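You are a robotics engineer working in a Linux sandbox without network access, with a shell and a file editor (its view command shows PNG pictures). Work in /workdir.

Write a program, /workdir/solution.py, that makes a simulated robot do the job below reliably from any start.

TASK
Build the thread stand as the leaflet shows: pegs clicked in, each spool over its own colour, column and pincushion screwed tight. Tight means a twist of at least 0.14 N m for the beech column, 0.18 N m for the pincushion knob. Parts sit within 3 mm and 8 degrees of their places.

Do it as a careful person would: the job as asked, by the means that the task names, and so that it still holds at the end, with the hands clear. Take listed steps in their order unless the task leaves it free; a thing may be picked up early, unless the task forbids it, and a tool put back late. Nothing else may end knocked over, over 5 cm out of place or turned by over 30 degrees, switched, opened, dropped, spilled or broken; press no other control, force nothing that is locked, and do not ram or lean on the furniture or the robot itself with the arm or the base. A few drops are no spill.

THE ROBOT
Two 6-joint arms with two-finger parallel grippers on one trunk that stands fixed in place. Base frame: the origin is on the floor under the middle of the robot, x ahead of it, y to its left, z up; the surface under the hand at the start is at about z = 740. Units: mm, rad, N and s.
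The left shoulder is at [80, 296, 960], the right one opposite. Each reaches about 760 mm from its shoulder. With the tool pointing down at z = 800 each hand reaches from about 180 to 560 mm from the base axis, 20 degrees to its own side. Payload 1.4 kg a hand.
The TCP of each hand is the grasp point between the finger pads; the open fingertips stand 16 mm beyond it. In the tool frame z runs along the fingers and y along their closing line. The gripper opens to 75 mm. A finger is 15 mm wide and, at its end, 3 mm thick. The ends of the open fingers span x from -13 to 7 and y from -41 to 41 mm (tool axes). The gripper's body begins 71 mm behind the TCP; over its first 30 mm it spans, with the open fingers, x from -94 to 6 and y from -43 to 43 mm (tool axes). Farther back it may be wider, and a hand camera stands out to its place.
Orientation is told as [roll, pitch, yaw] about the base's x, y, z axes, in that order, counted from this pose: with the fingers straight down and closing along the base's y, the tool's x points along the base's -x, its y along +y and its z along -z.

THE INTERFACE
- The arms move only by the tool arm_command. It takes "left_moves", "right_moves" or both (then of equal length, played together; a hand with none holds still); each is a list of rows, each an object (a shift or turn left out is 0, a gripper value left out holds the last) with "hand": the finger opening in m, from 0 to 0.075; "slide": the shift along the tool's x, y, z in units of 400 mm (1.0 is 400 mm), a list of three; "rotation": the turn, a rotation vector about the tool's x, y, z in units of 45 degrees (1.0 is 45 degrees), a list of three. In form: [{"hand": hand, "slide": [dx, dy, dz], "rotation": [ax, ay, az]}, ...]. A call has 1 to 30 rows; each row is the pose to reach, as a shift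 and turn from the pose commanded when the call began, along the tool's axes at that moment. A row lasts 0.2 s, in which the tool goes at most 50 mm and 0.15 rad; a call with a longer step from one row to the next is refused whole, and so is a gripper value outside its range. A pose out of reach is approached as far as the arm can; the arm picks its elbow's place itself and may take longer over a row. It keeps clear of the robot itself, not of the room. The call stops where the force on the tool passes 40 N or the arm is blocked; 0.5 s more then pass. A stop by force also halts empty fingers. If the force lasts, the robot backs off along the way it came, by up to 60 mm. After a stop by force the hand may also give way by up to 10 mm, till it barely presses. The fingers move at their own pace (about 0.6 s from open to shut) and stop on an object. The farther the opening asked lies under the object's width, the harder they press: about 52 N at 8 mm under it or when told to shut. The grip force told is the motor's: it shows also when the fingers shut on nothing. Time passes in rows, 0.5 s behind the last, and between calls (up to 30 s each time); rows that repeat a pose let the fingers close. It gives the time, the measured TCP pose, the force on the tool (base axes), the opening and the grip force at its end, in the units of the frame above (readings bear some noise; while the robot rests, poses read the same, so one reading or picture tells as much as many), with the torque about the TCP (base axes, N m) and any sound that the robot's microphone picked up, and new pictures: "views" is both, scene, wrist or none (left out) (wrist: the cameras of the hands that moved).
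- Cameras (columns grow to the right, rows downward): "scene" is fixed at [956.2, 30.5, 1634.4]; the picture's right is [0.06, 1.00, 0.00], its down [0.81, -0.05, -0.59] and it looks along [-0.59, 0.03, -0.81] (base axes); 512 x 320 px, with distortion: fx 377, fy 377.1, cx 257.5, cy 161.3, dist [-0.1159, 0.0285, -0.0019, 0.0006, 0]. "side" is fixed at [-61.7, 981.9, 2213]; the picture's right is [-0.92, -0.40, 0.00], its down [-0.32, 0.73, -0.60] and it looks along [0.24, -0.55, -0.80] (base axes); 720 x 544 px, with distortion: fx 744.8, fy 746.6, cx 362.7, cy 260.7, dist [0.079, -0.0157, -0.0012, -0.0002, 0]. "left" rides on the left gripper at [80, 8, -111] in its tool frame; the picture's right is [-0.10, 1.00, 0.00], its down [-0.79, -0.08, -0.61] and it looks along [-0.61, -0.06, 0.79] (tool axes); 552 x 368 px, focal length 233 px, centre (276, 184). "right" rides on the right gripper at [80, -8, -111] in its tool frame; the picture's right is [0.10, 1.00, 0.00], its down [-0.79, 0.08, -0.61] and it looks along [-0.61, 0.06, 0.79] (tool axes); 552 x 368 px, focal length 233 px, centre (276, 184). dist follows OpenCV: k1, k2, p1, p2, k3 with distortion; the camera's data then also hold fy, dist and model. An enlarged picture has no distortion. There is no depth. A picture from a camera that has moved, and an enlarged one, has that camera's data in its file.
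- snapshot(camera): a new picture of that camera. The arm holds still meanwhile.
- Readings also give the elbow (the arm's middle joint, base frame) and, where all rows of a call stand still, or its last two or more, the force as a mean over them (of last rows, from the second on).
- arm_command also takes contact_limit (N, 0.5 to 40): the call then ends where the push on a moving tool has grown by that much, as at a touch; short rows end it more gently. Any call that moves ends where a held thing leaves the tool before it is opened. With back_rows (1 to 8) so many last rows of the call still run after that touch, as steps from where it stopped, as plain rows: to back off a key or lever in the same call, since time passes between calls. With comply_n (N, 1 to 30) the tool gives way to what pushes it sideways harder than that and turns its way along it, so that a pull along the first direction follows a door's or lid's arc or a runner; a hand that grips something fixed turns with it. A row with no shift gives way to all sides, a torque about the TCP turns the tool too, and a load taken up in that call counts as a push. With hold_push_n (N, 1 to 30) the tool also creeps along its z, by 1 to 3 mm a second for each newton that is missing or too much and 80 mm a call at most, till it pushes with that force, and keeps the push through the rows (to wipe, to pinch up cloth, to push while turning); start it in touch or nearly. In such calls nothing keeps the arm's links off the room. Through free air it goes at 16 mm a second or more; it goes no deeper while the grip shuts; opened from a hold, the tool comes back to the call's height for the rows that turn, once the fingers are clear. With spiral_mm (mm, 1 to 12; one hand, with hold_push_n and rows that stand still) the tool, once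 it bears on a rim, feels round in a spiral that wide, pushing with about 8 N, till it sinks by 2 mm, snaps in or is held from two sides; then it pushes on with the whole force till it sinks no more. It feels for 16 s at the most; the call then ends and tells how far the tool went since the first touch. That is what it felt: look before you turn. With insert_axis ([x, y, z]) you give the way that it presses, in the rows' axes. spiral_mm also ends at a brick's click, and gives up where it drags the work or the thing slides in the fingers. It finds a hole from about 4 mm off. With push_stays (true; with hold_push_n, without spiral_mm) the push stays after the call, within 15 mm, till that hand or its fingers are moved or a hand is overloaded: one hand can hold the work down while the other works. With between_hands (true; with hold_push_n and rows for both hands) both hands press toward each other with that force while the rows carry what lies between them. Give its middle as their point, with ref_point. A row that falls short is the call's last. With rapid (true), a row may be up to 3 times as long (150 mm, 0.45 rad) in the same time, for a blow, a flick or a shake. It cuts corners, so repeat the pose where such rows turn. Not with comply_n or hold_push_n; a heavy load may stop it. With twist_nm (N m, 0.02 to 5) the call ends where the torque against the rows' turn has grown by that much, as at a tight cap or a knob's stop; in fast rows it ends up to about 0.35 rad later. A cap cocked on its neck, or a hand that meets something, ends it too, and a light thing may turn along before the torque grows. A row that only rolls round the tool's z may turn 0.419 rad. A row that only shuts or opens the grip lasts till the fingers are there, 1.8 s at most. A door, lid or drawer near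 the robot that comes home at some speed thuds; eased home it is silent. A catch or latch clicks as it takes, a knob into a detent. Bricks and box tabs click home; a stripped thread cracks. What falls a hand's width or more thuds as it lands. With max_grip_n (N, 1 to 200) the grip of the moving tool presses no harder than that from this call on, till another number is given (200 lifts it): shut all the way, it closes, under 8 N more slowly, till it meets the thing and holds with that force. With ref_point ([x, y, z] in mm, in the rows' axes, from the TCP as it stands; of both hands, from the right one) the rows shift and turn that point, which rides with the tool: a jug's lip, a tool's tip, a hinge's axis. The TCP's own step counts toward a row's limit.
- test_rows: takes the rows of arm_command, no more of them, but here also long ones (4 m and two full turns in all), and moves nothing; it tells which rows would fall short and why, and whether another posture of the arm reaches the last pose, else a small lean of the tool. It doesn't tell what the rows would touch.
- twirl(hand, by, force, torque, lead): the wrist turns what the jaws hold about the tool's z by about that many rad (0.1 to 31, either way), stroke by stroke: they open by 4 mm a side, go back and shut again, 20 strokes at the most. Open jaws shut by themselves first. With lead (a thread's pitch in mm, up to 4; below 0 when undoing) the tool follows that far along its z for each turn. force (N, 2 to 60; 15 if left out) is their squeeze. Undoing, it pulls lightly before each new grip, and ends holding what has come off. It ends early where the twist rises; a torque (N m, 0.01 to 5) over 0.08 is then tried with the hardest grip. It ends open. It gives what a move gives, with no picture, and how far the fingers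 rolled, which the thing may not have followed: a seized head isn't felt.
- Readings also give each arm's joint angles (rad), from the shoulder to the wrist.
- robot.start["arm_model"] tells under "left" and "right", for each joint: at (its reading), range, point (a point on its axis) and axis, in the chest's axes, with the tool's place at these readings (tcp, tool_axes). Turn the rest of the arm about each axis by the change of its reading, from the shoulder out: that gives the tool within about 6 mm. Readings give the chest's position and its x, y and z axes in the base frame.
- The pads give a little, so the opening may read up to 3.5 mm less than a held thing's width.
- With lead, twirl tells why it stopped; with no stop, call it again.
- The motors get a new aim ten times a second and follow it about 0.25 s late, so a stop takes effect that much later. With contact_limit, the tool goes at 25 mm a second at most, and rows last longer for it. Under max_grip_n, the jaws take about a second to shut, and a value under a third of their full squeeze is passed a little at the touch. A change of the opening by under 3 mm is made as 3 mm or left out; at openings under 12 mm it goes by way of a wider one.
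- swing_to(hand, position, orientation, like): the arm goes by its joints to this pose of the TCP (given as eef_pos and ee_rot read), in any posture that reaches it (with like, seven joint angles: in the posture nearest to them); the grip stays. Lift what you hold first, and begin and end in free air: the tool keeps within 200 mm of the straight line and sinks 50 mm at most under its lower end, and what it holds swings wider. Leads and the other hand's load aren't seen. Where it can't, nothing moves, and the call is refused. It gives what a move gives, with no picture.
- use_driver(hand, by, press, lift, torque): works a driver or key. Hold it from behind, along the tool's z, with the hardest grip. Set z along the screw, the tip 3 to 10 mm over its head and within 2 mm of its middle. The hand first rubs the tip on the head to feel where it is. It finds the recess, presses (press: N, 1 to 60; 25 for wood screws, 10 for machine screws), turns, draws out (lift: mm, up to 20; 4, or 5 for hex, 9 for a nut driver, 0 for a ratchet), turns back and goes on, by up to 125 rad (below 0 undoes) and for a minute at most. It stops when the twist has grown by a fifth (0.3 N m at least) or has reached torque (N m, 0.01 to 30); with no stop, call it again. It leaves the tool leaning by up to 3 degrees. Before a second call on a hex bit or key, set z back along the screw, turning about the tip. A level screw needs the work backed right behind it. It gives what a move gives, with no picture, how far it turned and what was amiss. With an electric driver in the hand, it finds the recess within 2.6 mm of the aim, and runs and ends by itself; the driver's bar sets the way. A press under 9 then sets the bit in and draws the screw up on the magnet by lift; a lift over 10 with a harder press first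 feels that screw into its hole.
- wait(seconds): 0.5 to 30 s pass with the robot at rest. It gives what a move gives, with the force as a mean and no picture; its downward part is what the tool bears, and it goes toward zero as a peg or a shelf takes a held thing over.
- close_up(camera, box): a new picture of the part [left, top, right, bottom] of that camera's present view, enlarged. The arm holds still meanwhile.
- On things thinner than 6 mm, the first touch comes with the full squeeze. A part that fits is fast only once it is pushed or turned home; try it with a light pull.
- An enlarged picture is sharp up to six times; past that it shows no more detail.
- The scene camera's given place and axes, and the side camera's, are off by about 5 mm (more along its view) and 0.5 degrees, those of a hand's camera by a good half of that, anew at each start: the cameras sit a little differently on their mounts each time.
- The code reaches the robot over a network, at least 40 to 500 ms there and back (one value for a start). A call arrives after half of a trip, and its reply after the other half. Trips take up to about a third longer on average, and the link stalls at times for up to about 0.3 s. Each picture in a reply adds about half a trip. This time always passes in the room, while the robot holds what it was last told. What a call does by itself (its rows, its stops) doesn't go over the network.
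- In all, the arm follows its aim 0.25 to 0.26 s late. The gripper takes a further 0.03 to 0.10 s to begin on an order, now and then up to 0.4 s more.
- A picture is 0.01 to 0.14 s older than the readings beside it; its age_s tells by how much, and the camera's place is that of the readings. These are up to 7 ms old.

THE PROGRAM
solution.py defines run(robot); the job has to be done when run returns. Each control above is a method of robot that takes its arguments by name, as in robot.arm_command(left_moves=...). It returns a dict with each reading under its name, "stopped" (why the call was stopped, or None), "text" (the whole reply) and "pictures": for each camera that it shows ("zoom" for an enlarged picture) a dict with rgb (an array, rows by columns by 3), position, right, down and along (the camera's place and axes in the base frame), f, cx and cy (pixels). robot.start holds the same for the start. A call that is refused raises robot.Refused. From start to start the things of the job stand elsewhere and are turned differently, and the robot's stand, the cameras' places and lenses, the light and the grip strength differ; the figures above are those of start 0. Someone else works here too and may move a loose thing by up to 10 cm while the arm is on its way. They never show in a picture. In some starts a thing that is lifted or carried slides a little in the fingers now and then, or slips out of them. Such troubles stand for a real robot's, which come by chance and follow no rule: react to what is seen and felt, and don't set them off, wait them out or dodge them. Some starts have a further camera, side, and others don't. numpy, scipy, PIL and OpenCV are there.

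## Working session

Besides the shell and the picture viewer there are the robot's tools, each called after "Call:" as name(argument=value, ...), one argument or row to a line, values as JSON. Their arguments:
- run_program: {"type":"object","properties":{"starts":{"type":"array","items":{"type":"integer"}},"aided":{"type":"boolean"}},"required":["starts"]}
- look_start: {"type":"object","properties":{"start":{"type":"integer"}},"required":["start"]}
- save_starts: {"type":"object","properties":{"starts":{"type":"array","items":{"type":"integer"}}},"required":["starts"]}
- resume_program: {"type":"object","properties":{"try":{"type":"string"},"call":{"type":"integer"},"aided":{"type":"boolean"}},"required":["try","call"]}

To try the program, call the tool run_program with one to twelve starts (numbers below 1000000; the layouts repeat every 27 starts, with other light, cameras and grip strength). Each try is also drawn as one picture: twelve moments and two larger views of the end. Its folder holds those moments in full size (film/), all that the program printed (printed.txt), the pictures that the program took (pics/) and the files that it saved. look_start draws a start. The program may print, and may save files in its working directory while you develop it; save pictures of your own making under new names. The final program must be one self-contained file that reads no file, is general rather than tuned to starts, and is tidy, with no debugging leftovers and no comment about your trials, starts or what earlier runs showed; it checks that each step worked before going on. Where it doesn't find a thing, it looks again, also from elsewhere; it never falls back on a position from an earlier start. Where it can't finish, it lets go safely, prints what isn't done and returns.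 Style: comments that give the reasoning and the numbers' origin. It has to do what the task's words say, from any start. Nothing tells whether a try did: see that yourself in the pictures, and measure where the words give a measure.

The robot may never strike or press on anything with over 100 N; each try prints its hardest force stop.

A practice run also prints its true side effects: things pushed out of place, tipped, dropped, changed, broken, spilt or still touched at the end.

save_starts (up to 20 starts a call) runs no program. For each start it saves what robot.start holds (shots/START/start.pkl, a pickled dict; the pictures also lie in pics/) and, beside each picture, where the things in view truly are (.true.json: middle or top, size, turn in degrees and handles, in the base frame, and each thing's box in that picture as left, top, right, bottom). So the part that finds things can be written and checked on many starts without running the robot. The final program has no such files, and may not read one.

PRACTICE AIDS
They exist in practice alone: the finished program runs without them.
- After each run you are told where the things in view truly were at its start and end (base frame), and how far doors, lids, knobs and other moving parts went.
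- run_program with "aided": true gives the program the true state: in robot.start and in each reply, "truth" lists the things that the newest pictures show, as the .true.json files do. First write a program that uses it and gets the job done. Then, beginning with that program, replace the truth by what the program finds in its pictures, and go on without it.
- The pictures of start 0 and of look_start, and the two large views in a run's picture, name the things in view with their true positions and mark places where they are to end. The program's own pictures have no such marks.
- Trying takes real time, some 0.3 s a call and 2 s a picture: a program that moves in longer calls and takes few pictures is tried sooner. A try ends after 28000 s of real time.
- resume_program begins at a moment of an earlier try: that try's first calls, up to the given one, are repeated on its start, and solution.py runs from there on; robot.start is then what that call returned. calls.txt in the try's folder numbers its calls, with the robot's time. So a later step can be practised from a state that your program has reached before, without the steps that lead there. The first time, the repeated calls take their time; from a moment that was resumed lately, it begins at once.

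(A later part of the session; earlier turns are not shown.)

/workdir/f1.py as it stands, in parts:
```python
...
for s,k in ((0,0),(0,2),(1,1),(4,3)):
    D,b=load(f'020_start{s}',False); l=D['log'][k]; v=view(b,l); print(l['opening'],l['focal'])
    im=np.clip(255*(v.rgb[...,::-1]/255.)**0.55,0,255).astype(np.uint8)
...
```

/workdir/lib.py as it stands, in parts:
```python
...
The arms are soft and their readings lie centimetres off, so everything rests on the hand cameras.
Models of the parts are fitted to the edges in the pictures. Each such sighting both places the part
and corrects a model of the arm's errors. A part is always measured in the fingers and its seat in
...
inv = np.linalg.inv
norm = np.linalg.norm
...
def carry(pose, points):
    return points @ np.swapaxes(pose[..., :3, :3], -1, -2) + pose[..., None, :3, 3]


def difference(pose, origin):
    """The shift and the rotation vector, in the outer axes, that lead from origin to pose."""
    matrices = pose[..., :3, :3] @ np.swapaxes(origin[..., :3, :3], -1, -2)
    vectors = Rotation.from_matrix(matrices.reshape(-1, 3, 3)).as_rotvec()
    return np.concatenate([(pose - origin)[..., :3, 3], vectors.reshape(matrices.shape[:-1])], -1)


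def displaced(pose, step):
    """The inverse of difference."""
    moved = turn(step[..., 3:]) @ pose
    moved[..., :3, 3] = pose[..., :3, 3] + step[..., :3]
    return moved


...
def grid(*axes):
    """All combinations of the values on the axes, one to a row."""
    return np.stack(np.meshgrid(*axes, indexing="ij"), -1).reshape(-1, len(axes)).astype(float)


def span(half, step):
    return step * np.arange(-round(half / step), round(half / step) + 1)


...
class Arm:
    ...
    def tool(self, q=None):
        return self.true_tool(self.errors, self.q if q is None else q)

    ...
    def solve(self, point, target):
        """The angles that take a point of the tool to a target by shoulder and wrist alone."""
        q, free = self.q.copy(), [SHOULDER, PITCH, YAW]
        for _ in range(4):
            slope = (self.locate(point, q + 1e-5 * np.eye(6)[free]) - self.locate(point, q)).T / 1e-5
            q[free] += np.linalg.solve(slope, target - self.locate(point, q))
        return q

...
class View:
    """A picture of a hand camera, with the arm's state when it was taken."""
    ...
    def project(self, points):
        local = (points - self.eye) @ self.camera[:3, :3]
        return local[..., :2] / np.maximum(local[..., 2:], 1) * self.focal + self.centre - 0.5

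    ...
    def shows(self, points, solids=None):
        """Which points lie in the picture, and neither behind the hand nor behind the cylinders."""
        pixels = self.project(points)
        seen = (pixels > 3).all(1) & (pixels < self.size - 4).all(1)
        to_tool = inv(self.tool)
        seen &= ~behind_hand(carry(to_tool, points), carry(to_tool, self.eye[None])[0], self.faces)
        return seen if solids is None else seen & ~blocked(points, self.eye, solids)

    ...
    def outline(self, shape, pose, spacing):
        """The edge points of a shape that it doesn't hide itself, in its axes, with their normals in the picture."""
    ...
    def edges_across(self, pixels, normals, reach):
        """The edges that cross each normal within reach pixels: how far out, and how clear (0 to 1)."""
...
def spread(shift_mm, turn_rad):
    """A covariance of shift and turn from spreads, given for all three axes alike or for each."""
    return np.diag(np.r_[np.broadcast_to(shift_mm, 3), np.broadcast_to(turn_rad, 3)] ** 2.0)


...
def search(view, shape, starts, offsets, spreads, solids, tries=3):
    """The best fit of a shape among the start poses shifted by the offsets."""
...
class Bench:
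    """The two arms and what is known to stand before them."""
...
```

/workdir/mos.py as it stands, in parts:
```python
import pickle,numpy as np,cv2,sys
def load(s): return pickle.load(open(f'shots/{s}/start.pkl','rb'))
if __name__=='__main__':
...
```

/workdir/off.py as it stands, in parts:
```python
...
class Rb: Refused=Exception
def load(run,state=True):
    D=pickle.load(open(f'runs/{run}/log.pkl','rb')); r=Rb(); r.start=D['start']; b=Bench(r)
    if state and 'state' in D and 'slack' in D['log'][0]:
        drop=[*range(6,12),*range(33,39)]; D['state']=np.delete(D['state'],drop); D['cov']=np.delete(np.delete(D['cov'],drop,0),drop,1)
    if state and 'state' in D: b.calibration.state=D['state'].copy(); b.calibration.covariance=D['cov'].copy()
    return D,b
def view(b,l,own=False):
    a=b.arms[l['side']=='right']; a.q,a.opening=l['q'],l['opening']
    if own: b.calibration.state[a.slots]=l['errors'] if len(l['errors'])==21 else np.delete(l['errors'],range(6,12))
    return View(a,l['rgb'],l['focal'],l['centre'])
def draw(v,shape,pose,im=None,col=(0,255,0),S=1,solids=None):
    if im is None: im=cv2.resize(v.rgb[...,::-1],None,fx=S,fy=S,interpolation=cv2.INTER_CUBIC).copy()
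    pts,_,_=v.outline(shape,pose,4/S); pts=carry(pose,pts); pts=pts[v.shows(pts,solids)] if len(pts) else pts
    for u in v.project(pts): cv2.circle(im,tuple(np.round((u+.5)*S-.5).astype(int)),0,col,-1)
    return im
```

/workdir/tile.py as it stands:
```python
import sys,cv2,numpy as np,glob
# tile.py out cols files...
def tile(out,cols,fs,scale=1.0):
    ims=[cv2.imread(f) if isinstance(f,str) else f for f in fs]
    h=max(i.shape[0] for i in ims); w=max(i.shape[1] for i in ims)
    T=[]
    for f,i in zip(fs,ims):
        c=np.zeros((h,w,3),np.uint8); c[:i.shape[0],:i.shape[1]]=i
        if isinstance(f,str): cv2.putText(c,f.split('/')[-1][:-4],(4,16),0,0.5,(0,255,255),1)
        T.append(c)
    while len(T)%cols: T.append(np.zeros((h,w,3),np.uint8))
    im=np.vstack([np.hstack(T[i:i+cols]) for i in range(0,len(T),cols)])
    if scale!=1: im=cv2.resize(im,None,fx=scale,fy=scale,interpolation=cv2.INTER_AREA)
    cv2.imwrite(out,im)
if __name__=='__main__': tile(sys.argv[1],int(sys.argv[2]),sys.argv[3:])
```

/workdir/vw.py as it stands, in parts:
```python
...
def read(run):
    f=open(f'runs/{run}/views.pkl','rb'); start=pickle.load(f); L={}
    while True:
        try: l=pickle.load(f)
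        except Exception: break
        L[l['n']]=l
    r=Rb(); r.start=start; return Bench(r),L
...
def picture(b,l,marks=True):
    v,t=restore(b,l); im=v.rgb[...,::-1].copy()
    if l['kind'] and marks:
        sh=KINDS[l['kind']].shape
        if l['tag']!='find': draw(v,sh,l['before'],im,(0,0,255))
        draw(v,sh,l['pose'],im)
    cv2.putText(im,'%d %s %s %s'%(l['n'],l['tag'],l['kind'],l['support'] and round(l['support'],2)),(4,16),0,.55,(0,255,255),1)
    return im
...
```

View /workdir/v/m.png

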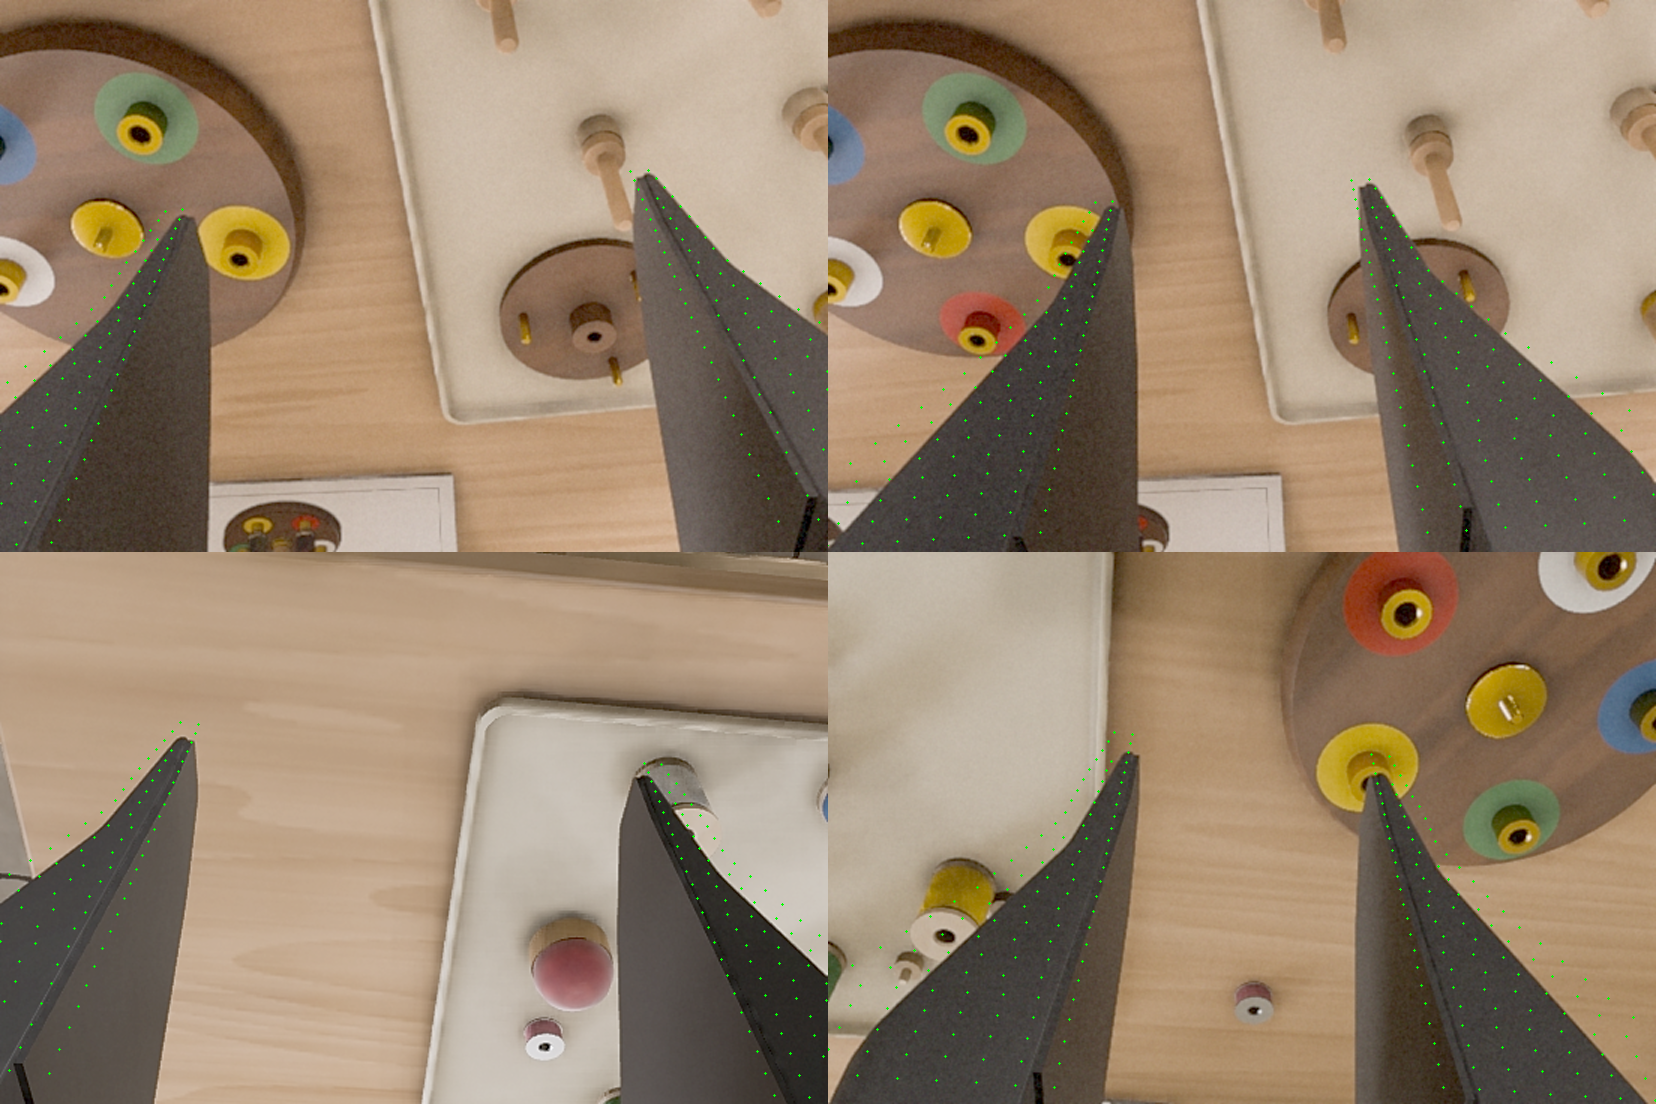

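```bash
cd /workdir && cat > f2.py <<'E'
from off import *
from scipy.optimize import least_squares
class Tips(Shape):
    radius, top = 20.0, 16.0
    def __init__(s, V, opening):
        super().__init__(); V=np.array(V)+(0,opening/2,0); s.lines=[*zip(V,V[1:]),*zip(V*(1,-1,1),V[1:]*(1,-1,1))]
    def edges(s, eye, step):
        P=[];D=[];N=[]
        for i,(a,b) in enumerate(s.lines):
            n=max(2,int(norm(b-a)/step)); P.append(a+np.outer((np.arange(n)+.5)/n,b-a)); D.append(np.tile((b-a)/norm(b-a),(n,1))); N+= [i]*n
        return np.vstack(P),np.vstack(D),np.array(N)
V=np.array([[6,15,-24],[6,6.5,-6],[6,2,14.5],[6,0,14.5],[-6,0,15],[-20,0,-2.]])
views=[]
for s in range(6):
    D,b=load(f'020_start{s}',False)
    for l in D['log']:
        v=view(b,l); v.faces=[]; views.append((2*s+(l['side']=='right'),v,l['opening']))
for s in range(6,30):
    st=pickle.load(open(f'shots/{s}/start.pkl','rb')); r=Rb(); r.start=st; b=Bench(r)
    for a in b.arms:
        p=st['pictures'][a.side]; v=View(a,np.asarray(p['rgb']),p['f'],np.array([p['cx'],p['cy']])); v.faces=[]; views.append((2*s+(a.side=='right'),v,a.opening))
C=np.zeros((60,6)); done=set()
for c,v,o in views:
    if c in done: continue
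    done.add(c)
    offs=grid(span(8,1.25),span(8,1.25),span(9,3))@v.camera[:3,:3].T
    s=search(v,Tips(V,o),[v.tool],offs,spread(5,.005),None); C[c]=difference(inv(v.tool)@s.pose,np.eye(4))
for it in range(4):
    obs=[]
    for c,v,o in views:
        if o<20: continue
        sh=Tips(V,o); pose=v.tool@displaced(np.eye(4),C[c]); pts,nr,num=v.outline(sh,pose,4); px=v.project(carry(pose,pts)); ok=v.shows(carry(pose,pts)); px,nr,num=px[ok],nr[ok],num[ok]
        off,cl=v.edges_across(px,nr,4); w=cl*np.exp(-.5*(off/(3 if it<2 else 1.2))**2); bi=w.argmax(1); r=np.arange(len(px)); keep=w[r,bi]>.3
        obs.append((c,v,o,(px+nr*off[r,bi][:,None])[keep],num[keep]))
    V0=V.copy()
    def res(x,Cs,only=None):
        Vv=x.reshape(-1,3); out=[]
        for c,v,o,px,num in obs:
            if only is not None and c!=only: continue
            L=np.array(Tips(Vv,o).lines); U=v.project(carry(v.tool@displaced(np.eye(4),Cs[c]),L.reshape(-1,3))).reshape(-1,2,2)
            d=U[:,1]-U[:,0]; n=d[:,::-1]*(1,-1)/norm(d,axis=1)[:,None]; out.append(((px-U[num,0])*n[num]).sum(1))
        return np.concatenate(out)
    # joint Gauss-Newton
    for k in range(4):
        r0=res(V.ravel(),C); W=1/np.sqrt(1+(r0/.3)**2)/.6
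        J=np.zeros((len(r0),V.size+360)); cs=np.concatenate([[c]*len(px) for c,_,_,px,_ in obs])
        for i in range(V.size): J[:,i]=(res(V.ravel()+1e-4*np.eye(V.size)[i],C)-r0)/1e-4
        for j in range(6):
            d=(res(V.ravel(),C+1e-5*np.eye(6)[j])-r0)/1e-5; J[np.arange(len(r0)),V.size+6*cs+j]=d
        P=np.r_[np.full(V.size,1/1.5),np.tile([1/3,1/3,1/3.5,200,200,200],60)]; x0=np.r_[(V-V0).ravel(),C.ravel()]
        dx=np.linalg.solve((J.T*W**2)@J+np.diag(P**2),-(J.T*W**2)@r0-P**2*x0); V=V+dx[:V.size].reshape(-1,3); C=C+dx[V.size:].reshape(-1,6)
    print(it,np.median(abs(r0)),V.round(2).tolist())
print(C[:,:3].mean(0),C[:,:3].std(0),np.degrees(C[:,3:].std(0))); print(C[:12,:3].round(1).tolist())
R=inv(views[0][1].tool)@views[0][1].camera; print('in camera axes',(C[:,:3]@R[:3,:3]).std(0), abs(C[:,:3]@R[:3,:3]).max(0))
ims=[]
for k in (0,2,7,9):
    c,v,o=views[k]; im=cv2.resize(np.clip(255*(v.rgb[...,::-1]/255.)**0.55,0,255).astype(np.uint8),None,fx=3,fy=3,interpolation=cv2.INTER_CUBIC)
    draw(v,Tips(V,o),v.tool@displaced(np.eye(4),C[c]),im,S=3); ims.append(im[280:700,150:1500])
tile('v/m.png',1,ims[:3])
E
time python3 f2.py
```

```text
0 0.1424353165693617 [[4.89, 15.27, -23.88], [5.06, 6.61, -7.06], [5.18, 2.6, 14.65], [4.91, 0.05, 14.96], [-6.12, -0.01, 14.87], [-20.54, 0.01, -1.52]]
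1 0.12124100729264264 [[2.62, 16.77, -22.64], [4.94, 6.8, -8.27], [5.05, 2.61, 14.75], [4.6, 0.06, 15.02], [-6.15, -0.0, 14.88], [-20.63, 0.01, -1.45]]
2 0.10674549038985093 [[-0.54, 18.45, -19.47], [4.95, 6.98, -9.35], [5.09, 2.59, 14.7], [4.43, 0.07, 14.95], [-6.12, -0.0, 14.76], [-20.56, 0.01, -1.51]]
3 0.10166261953879963 [[-1.7, 18.66, -18.14], [4.84, 7.17, -10.29], [4.99, 2.57, 14.88], [4.24, 0.07, 15.06], [-6.22, -0.0, 14.85], [-20.65, 0.0, -1.43]]
[-0.12 -0.07  0.08] [2.6  1.71 3.02] [0.14 0.09 0.11]
[[0.8, 1.2, 2.1], [-2.3, -3.6, -0.6], [0.7, -1.7, -0.1], [-0.7, -0.9, 1.6], [1.8, 0.6, 1.6], [0.9, -0.4, -1.8], [1.5, -1.5, 0.3], [-1.9, -2.1, -3.5], [4.2, -0.6, -1.3], [-2.9, 1.0, 3.8], [2.5, -0.8, 1.6], [-3.2, -0.2, 1.6]]
in camera axes [1.69 2.16 3.36] [ 3.9   4.51 11.91]
real	0m6.648s
user	0m7.889s
sys	0m0.634s
```

View /workdir/v/m.png

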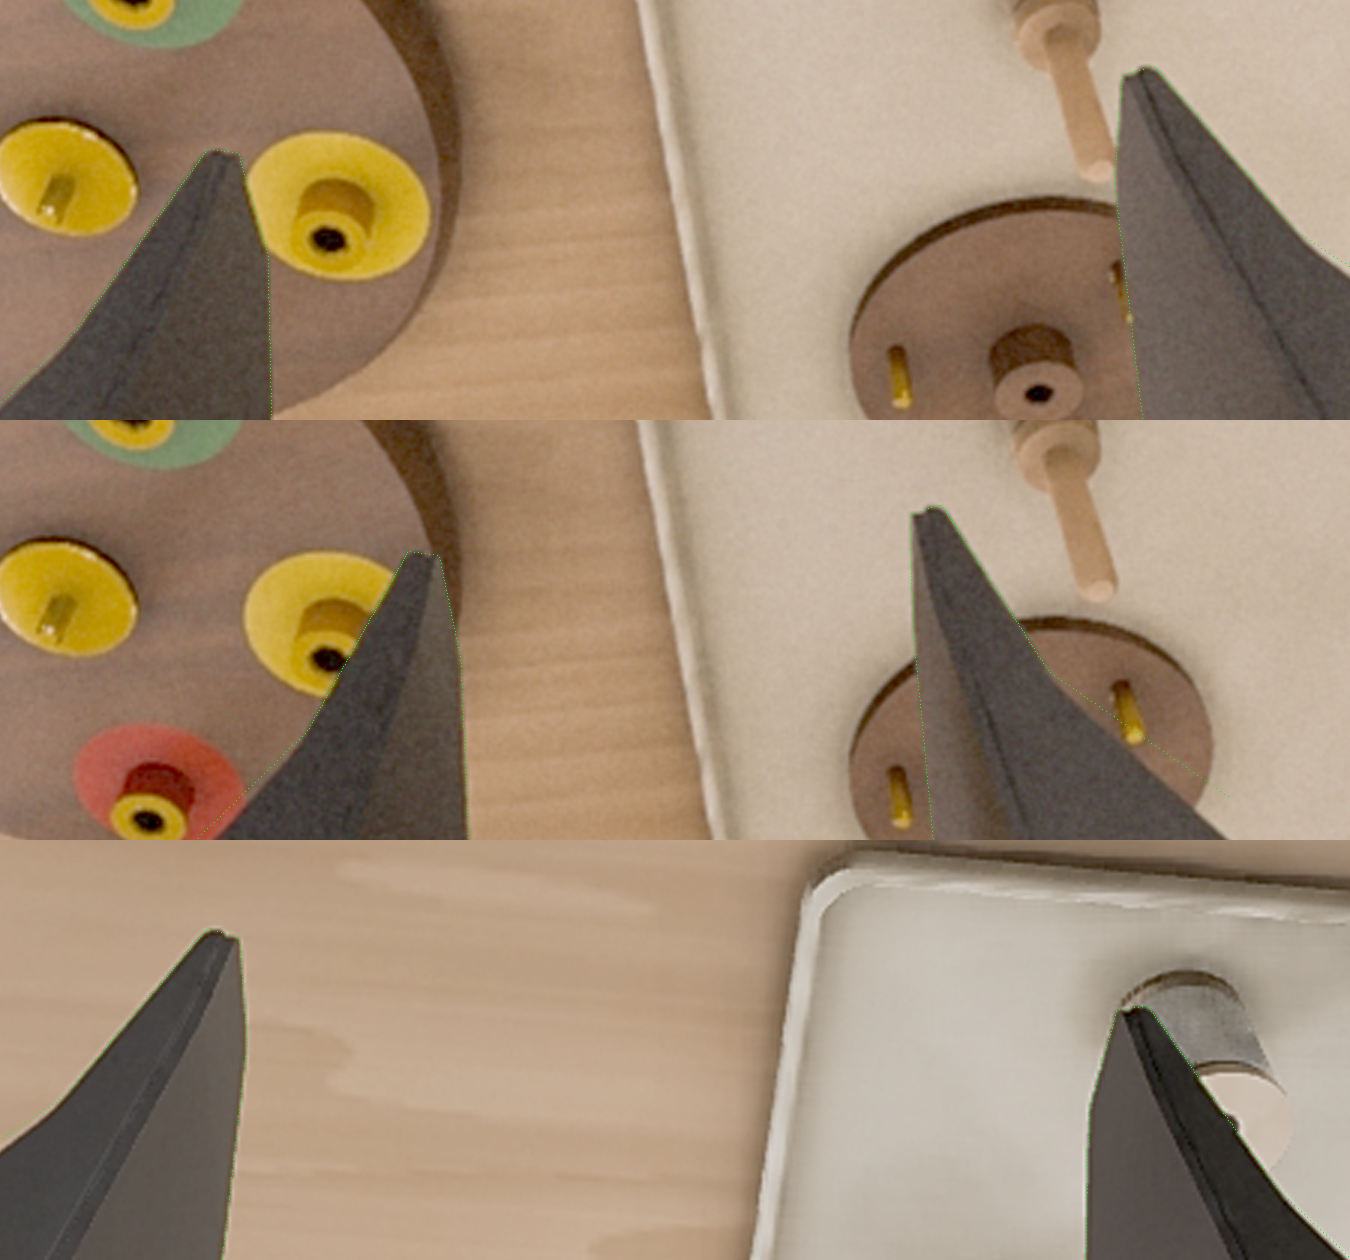

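```bash
cd /workdir
grep -h "inspect column" runs/019_start*/notes.txt | head -8; grep "found\|confirm\|hunted" runs/019_start12/notes.txt | head -30 | cut -c1-120; python3 - <<'E'
from vw import *
ims=[]
for s in (0,12,20):
    b,L=read(f'019_start{s}')
    l=[l for l in L.values() if l['tag']=='inspect' and l['kind']=='column'][0]; ims.append(picture(b,l))
b,L=read('019_start12')
for l in [l for l in L.values() if l['tag']=='survey'][:6]: ims.append(picture(b,l))
tile('v/m.png',3,ims)
E
```

```text
     #40 inspect column sup 0.40 cov 1.00 [0.2 0.1 4.3] [-0.4 -1.4 -1.2] T(443 81 818 y-131 t0)
     #44 inspect column sup 0.29 cov 1.00 [ 0.2 -0.   2.9] [ 0.5 -0.6  3.4] T(443 81 818 y-131 t0)
     #46 inspect column sup 0.39 cov 1.00 [ 0.  -0.   1.5] [ 0.1 -0.4 -5.9] T(443 81 818 y-131 t0)
     #43 inspect column sup 0.41 cov 1.00 [-0.2  0.   2.7] [-0.6 -0.2 -3.6] T(321 -3 818 y149 t0)
     #507 inspect column sup 0.41 cov 0.34 [ 0.1 -0.2  0.1] [0.1 0.  1.2] T(321 -3 818 y149 t0)
     #510 inspect column sup 0.45 cov 0.30 [ 0.1 -0.2  0.1] [0.  0.  0.3] T(321 -3 818 y149 t0)
     #513 inspect column sup 0.45 cov 0.26 [ 0.2 -0.1  0.1] [ 0.1 -0.  -1. ] T(321 -3 818 y149 t0)
     #40 inspect column sup 0.35 cov 1.00 [-0.2  0.1  3.1] [-0.4 -0.7 -1.7] T(456 24 818 y-135 t0)
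found bobbin [ 320.4 -301.   743.2] T(339 -299 750 y-127 t0)
found column [473.8 392.7 743.1] T(493 389 796 y-90 t0)
found peg [274.3 395.2 747.2] T(293 393 780 y-90 t0)
found bobbin [ 354.4 -249.2  742.9] T(373 -247 750 y-168 t0)
found peg [354.6 266.3 746.7] T(374 263 780 y-90 t0)
found peg [354.2 357.8 746.7] T(373 353 780 y-90 t0)
found white spool [ 300.9 -361.8  743. ] T(319 -359 764 y41 t0)
found peg [274.3 310.4 746.9] T(294 308 780 y-90 t0)
found green spool [ 361.9 -356.5  743.3] T(380 -353 764 y-167 t0)
found red spool [ 261.7 -240.4  743.2] T(280 -239 764 y-87 t0)
found shelf [459.7 261.4 742.9] T(479 259 757 y-70 t0)
found yellow spool [ 305.5 -198.1  743.1] T(325 -196 764 y-28 t0)
found pincushion [ 460.6 -373.8  743.2] 
found peg [271.5 230.4 746.8] T(294 223 780 y-90 t0)
     #21 confirm blue spool sup 0.26 cov 1.00 [ 7.7 30.7 -5.5] [-7.9 40.5 59.3] T(325 -196 764 y-28 t0)
     #22 confirm blue spool sup 0.24 cov 1.00 [-12.6  27.   -5.6] [-27.8  39.5 115.9] T(325 -196 764 y-28 t0)
     #23 confirm bobbin sup 0.28 cov 1.00 [  1.5 -11.4   3.9] [  0.2  -4.3 -59.8] T(373 -247 750 y-168 t0)
     #24 confirm bobbin sup 0.26 cov 1.00 [ 9.1 -3.8  3.9] [  8.3  -7.5 -24.2] T(373 -247 750 y-168 t0)
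     #478 confirm blue spool sup 0.23 cov 1.00 [-22.2  25.9  -0.8] [-38.7  46.8 121. ] T(380 16 803 y-112 t1)
     #479 confirm blue spool sup 0.24 cov 1.00 [-8.3 21.4 -2.2] [-28.2  47.2 110.9] T(380 16 803 y-112 t1)
     #480 confirm blue spool sup 0.08 cov 1.00 [  0.1 -17.1  -1.9] [  5.7   4.3 -44.8] T(380 16 803 y-112 t1)
     #481 confirm blue spool sup 0.23 cov 1.00 [ 6.9 -9.8  1.6] [-1.3 -2.4 -1.2] T(380 16 803 y-112 t1)
     #488 confirm blue spool sup 0.72 cov 1.00 [ 0.8 -0.1  0.1] [-0.5 -0.8 -0. ] T(471 -300 764 y-60 t0)
hunted blue spool [ 452.9 -304.7  743.9] 0.0 T(471 -300 764 y-60 t0)
     #547 confirm bobbin sup 0.27 cov 1.00 [ 9.4 -3.6  0.4] [  0.7   4.2 -28.7] T(316 31 849 y-64 t0)
     #548 confirm bobbin sup 0.35 cov 1.00 [ -7.2 -11.4   3.4] [-11.   -1.8  23.8] T(316 31 849 y-64 t0)
     #555 confirm bobbin sup 0.33 cov 1.00 [16.   5.9  0.7] [  1.   -8.3 -27.9] T(316 31 849 y-64 t0)
     #556 confirm bobbin sup 0.29 cov 1.00 [-7.1 -4.8  5.3] [-4.2 -8.1 -4.2] T(316 31 849 y-64 t0)
     #617 confirm bobbin sup 0.34 cov 1.00 [ -9.6 -16.5   0.8] [ -3.8 -11.9 -30.4] T(315 31 849 y-60 t0)
     #618 confirm bobbin sup 0.31 cov 1.00 [-8.8 -4.8  5.6] [-4.  -8.4 -4. ] T(315 31 849 y-60 t0)
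```

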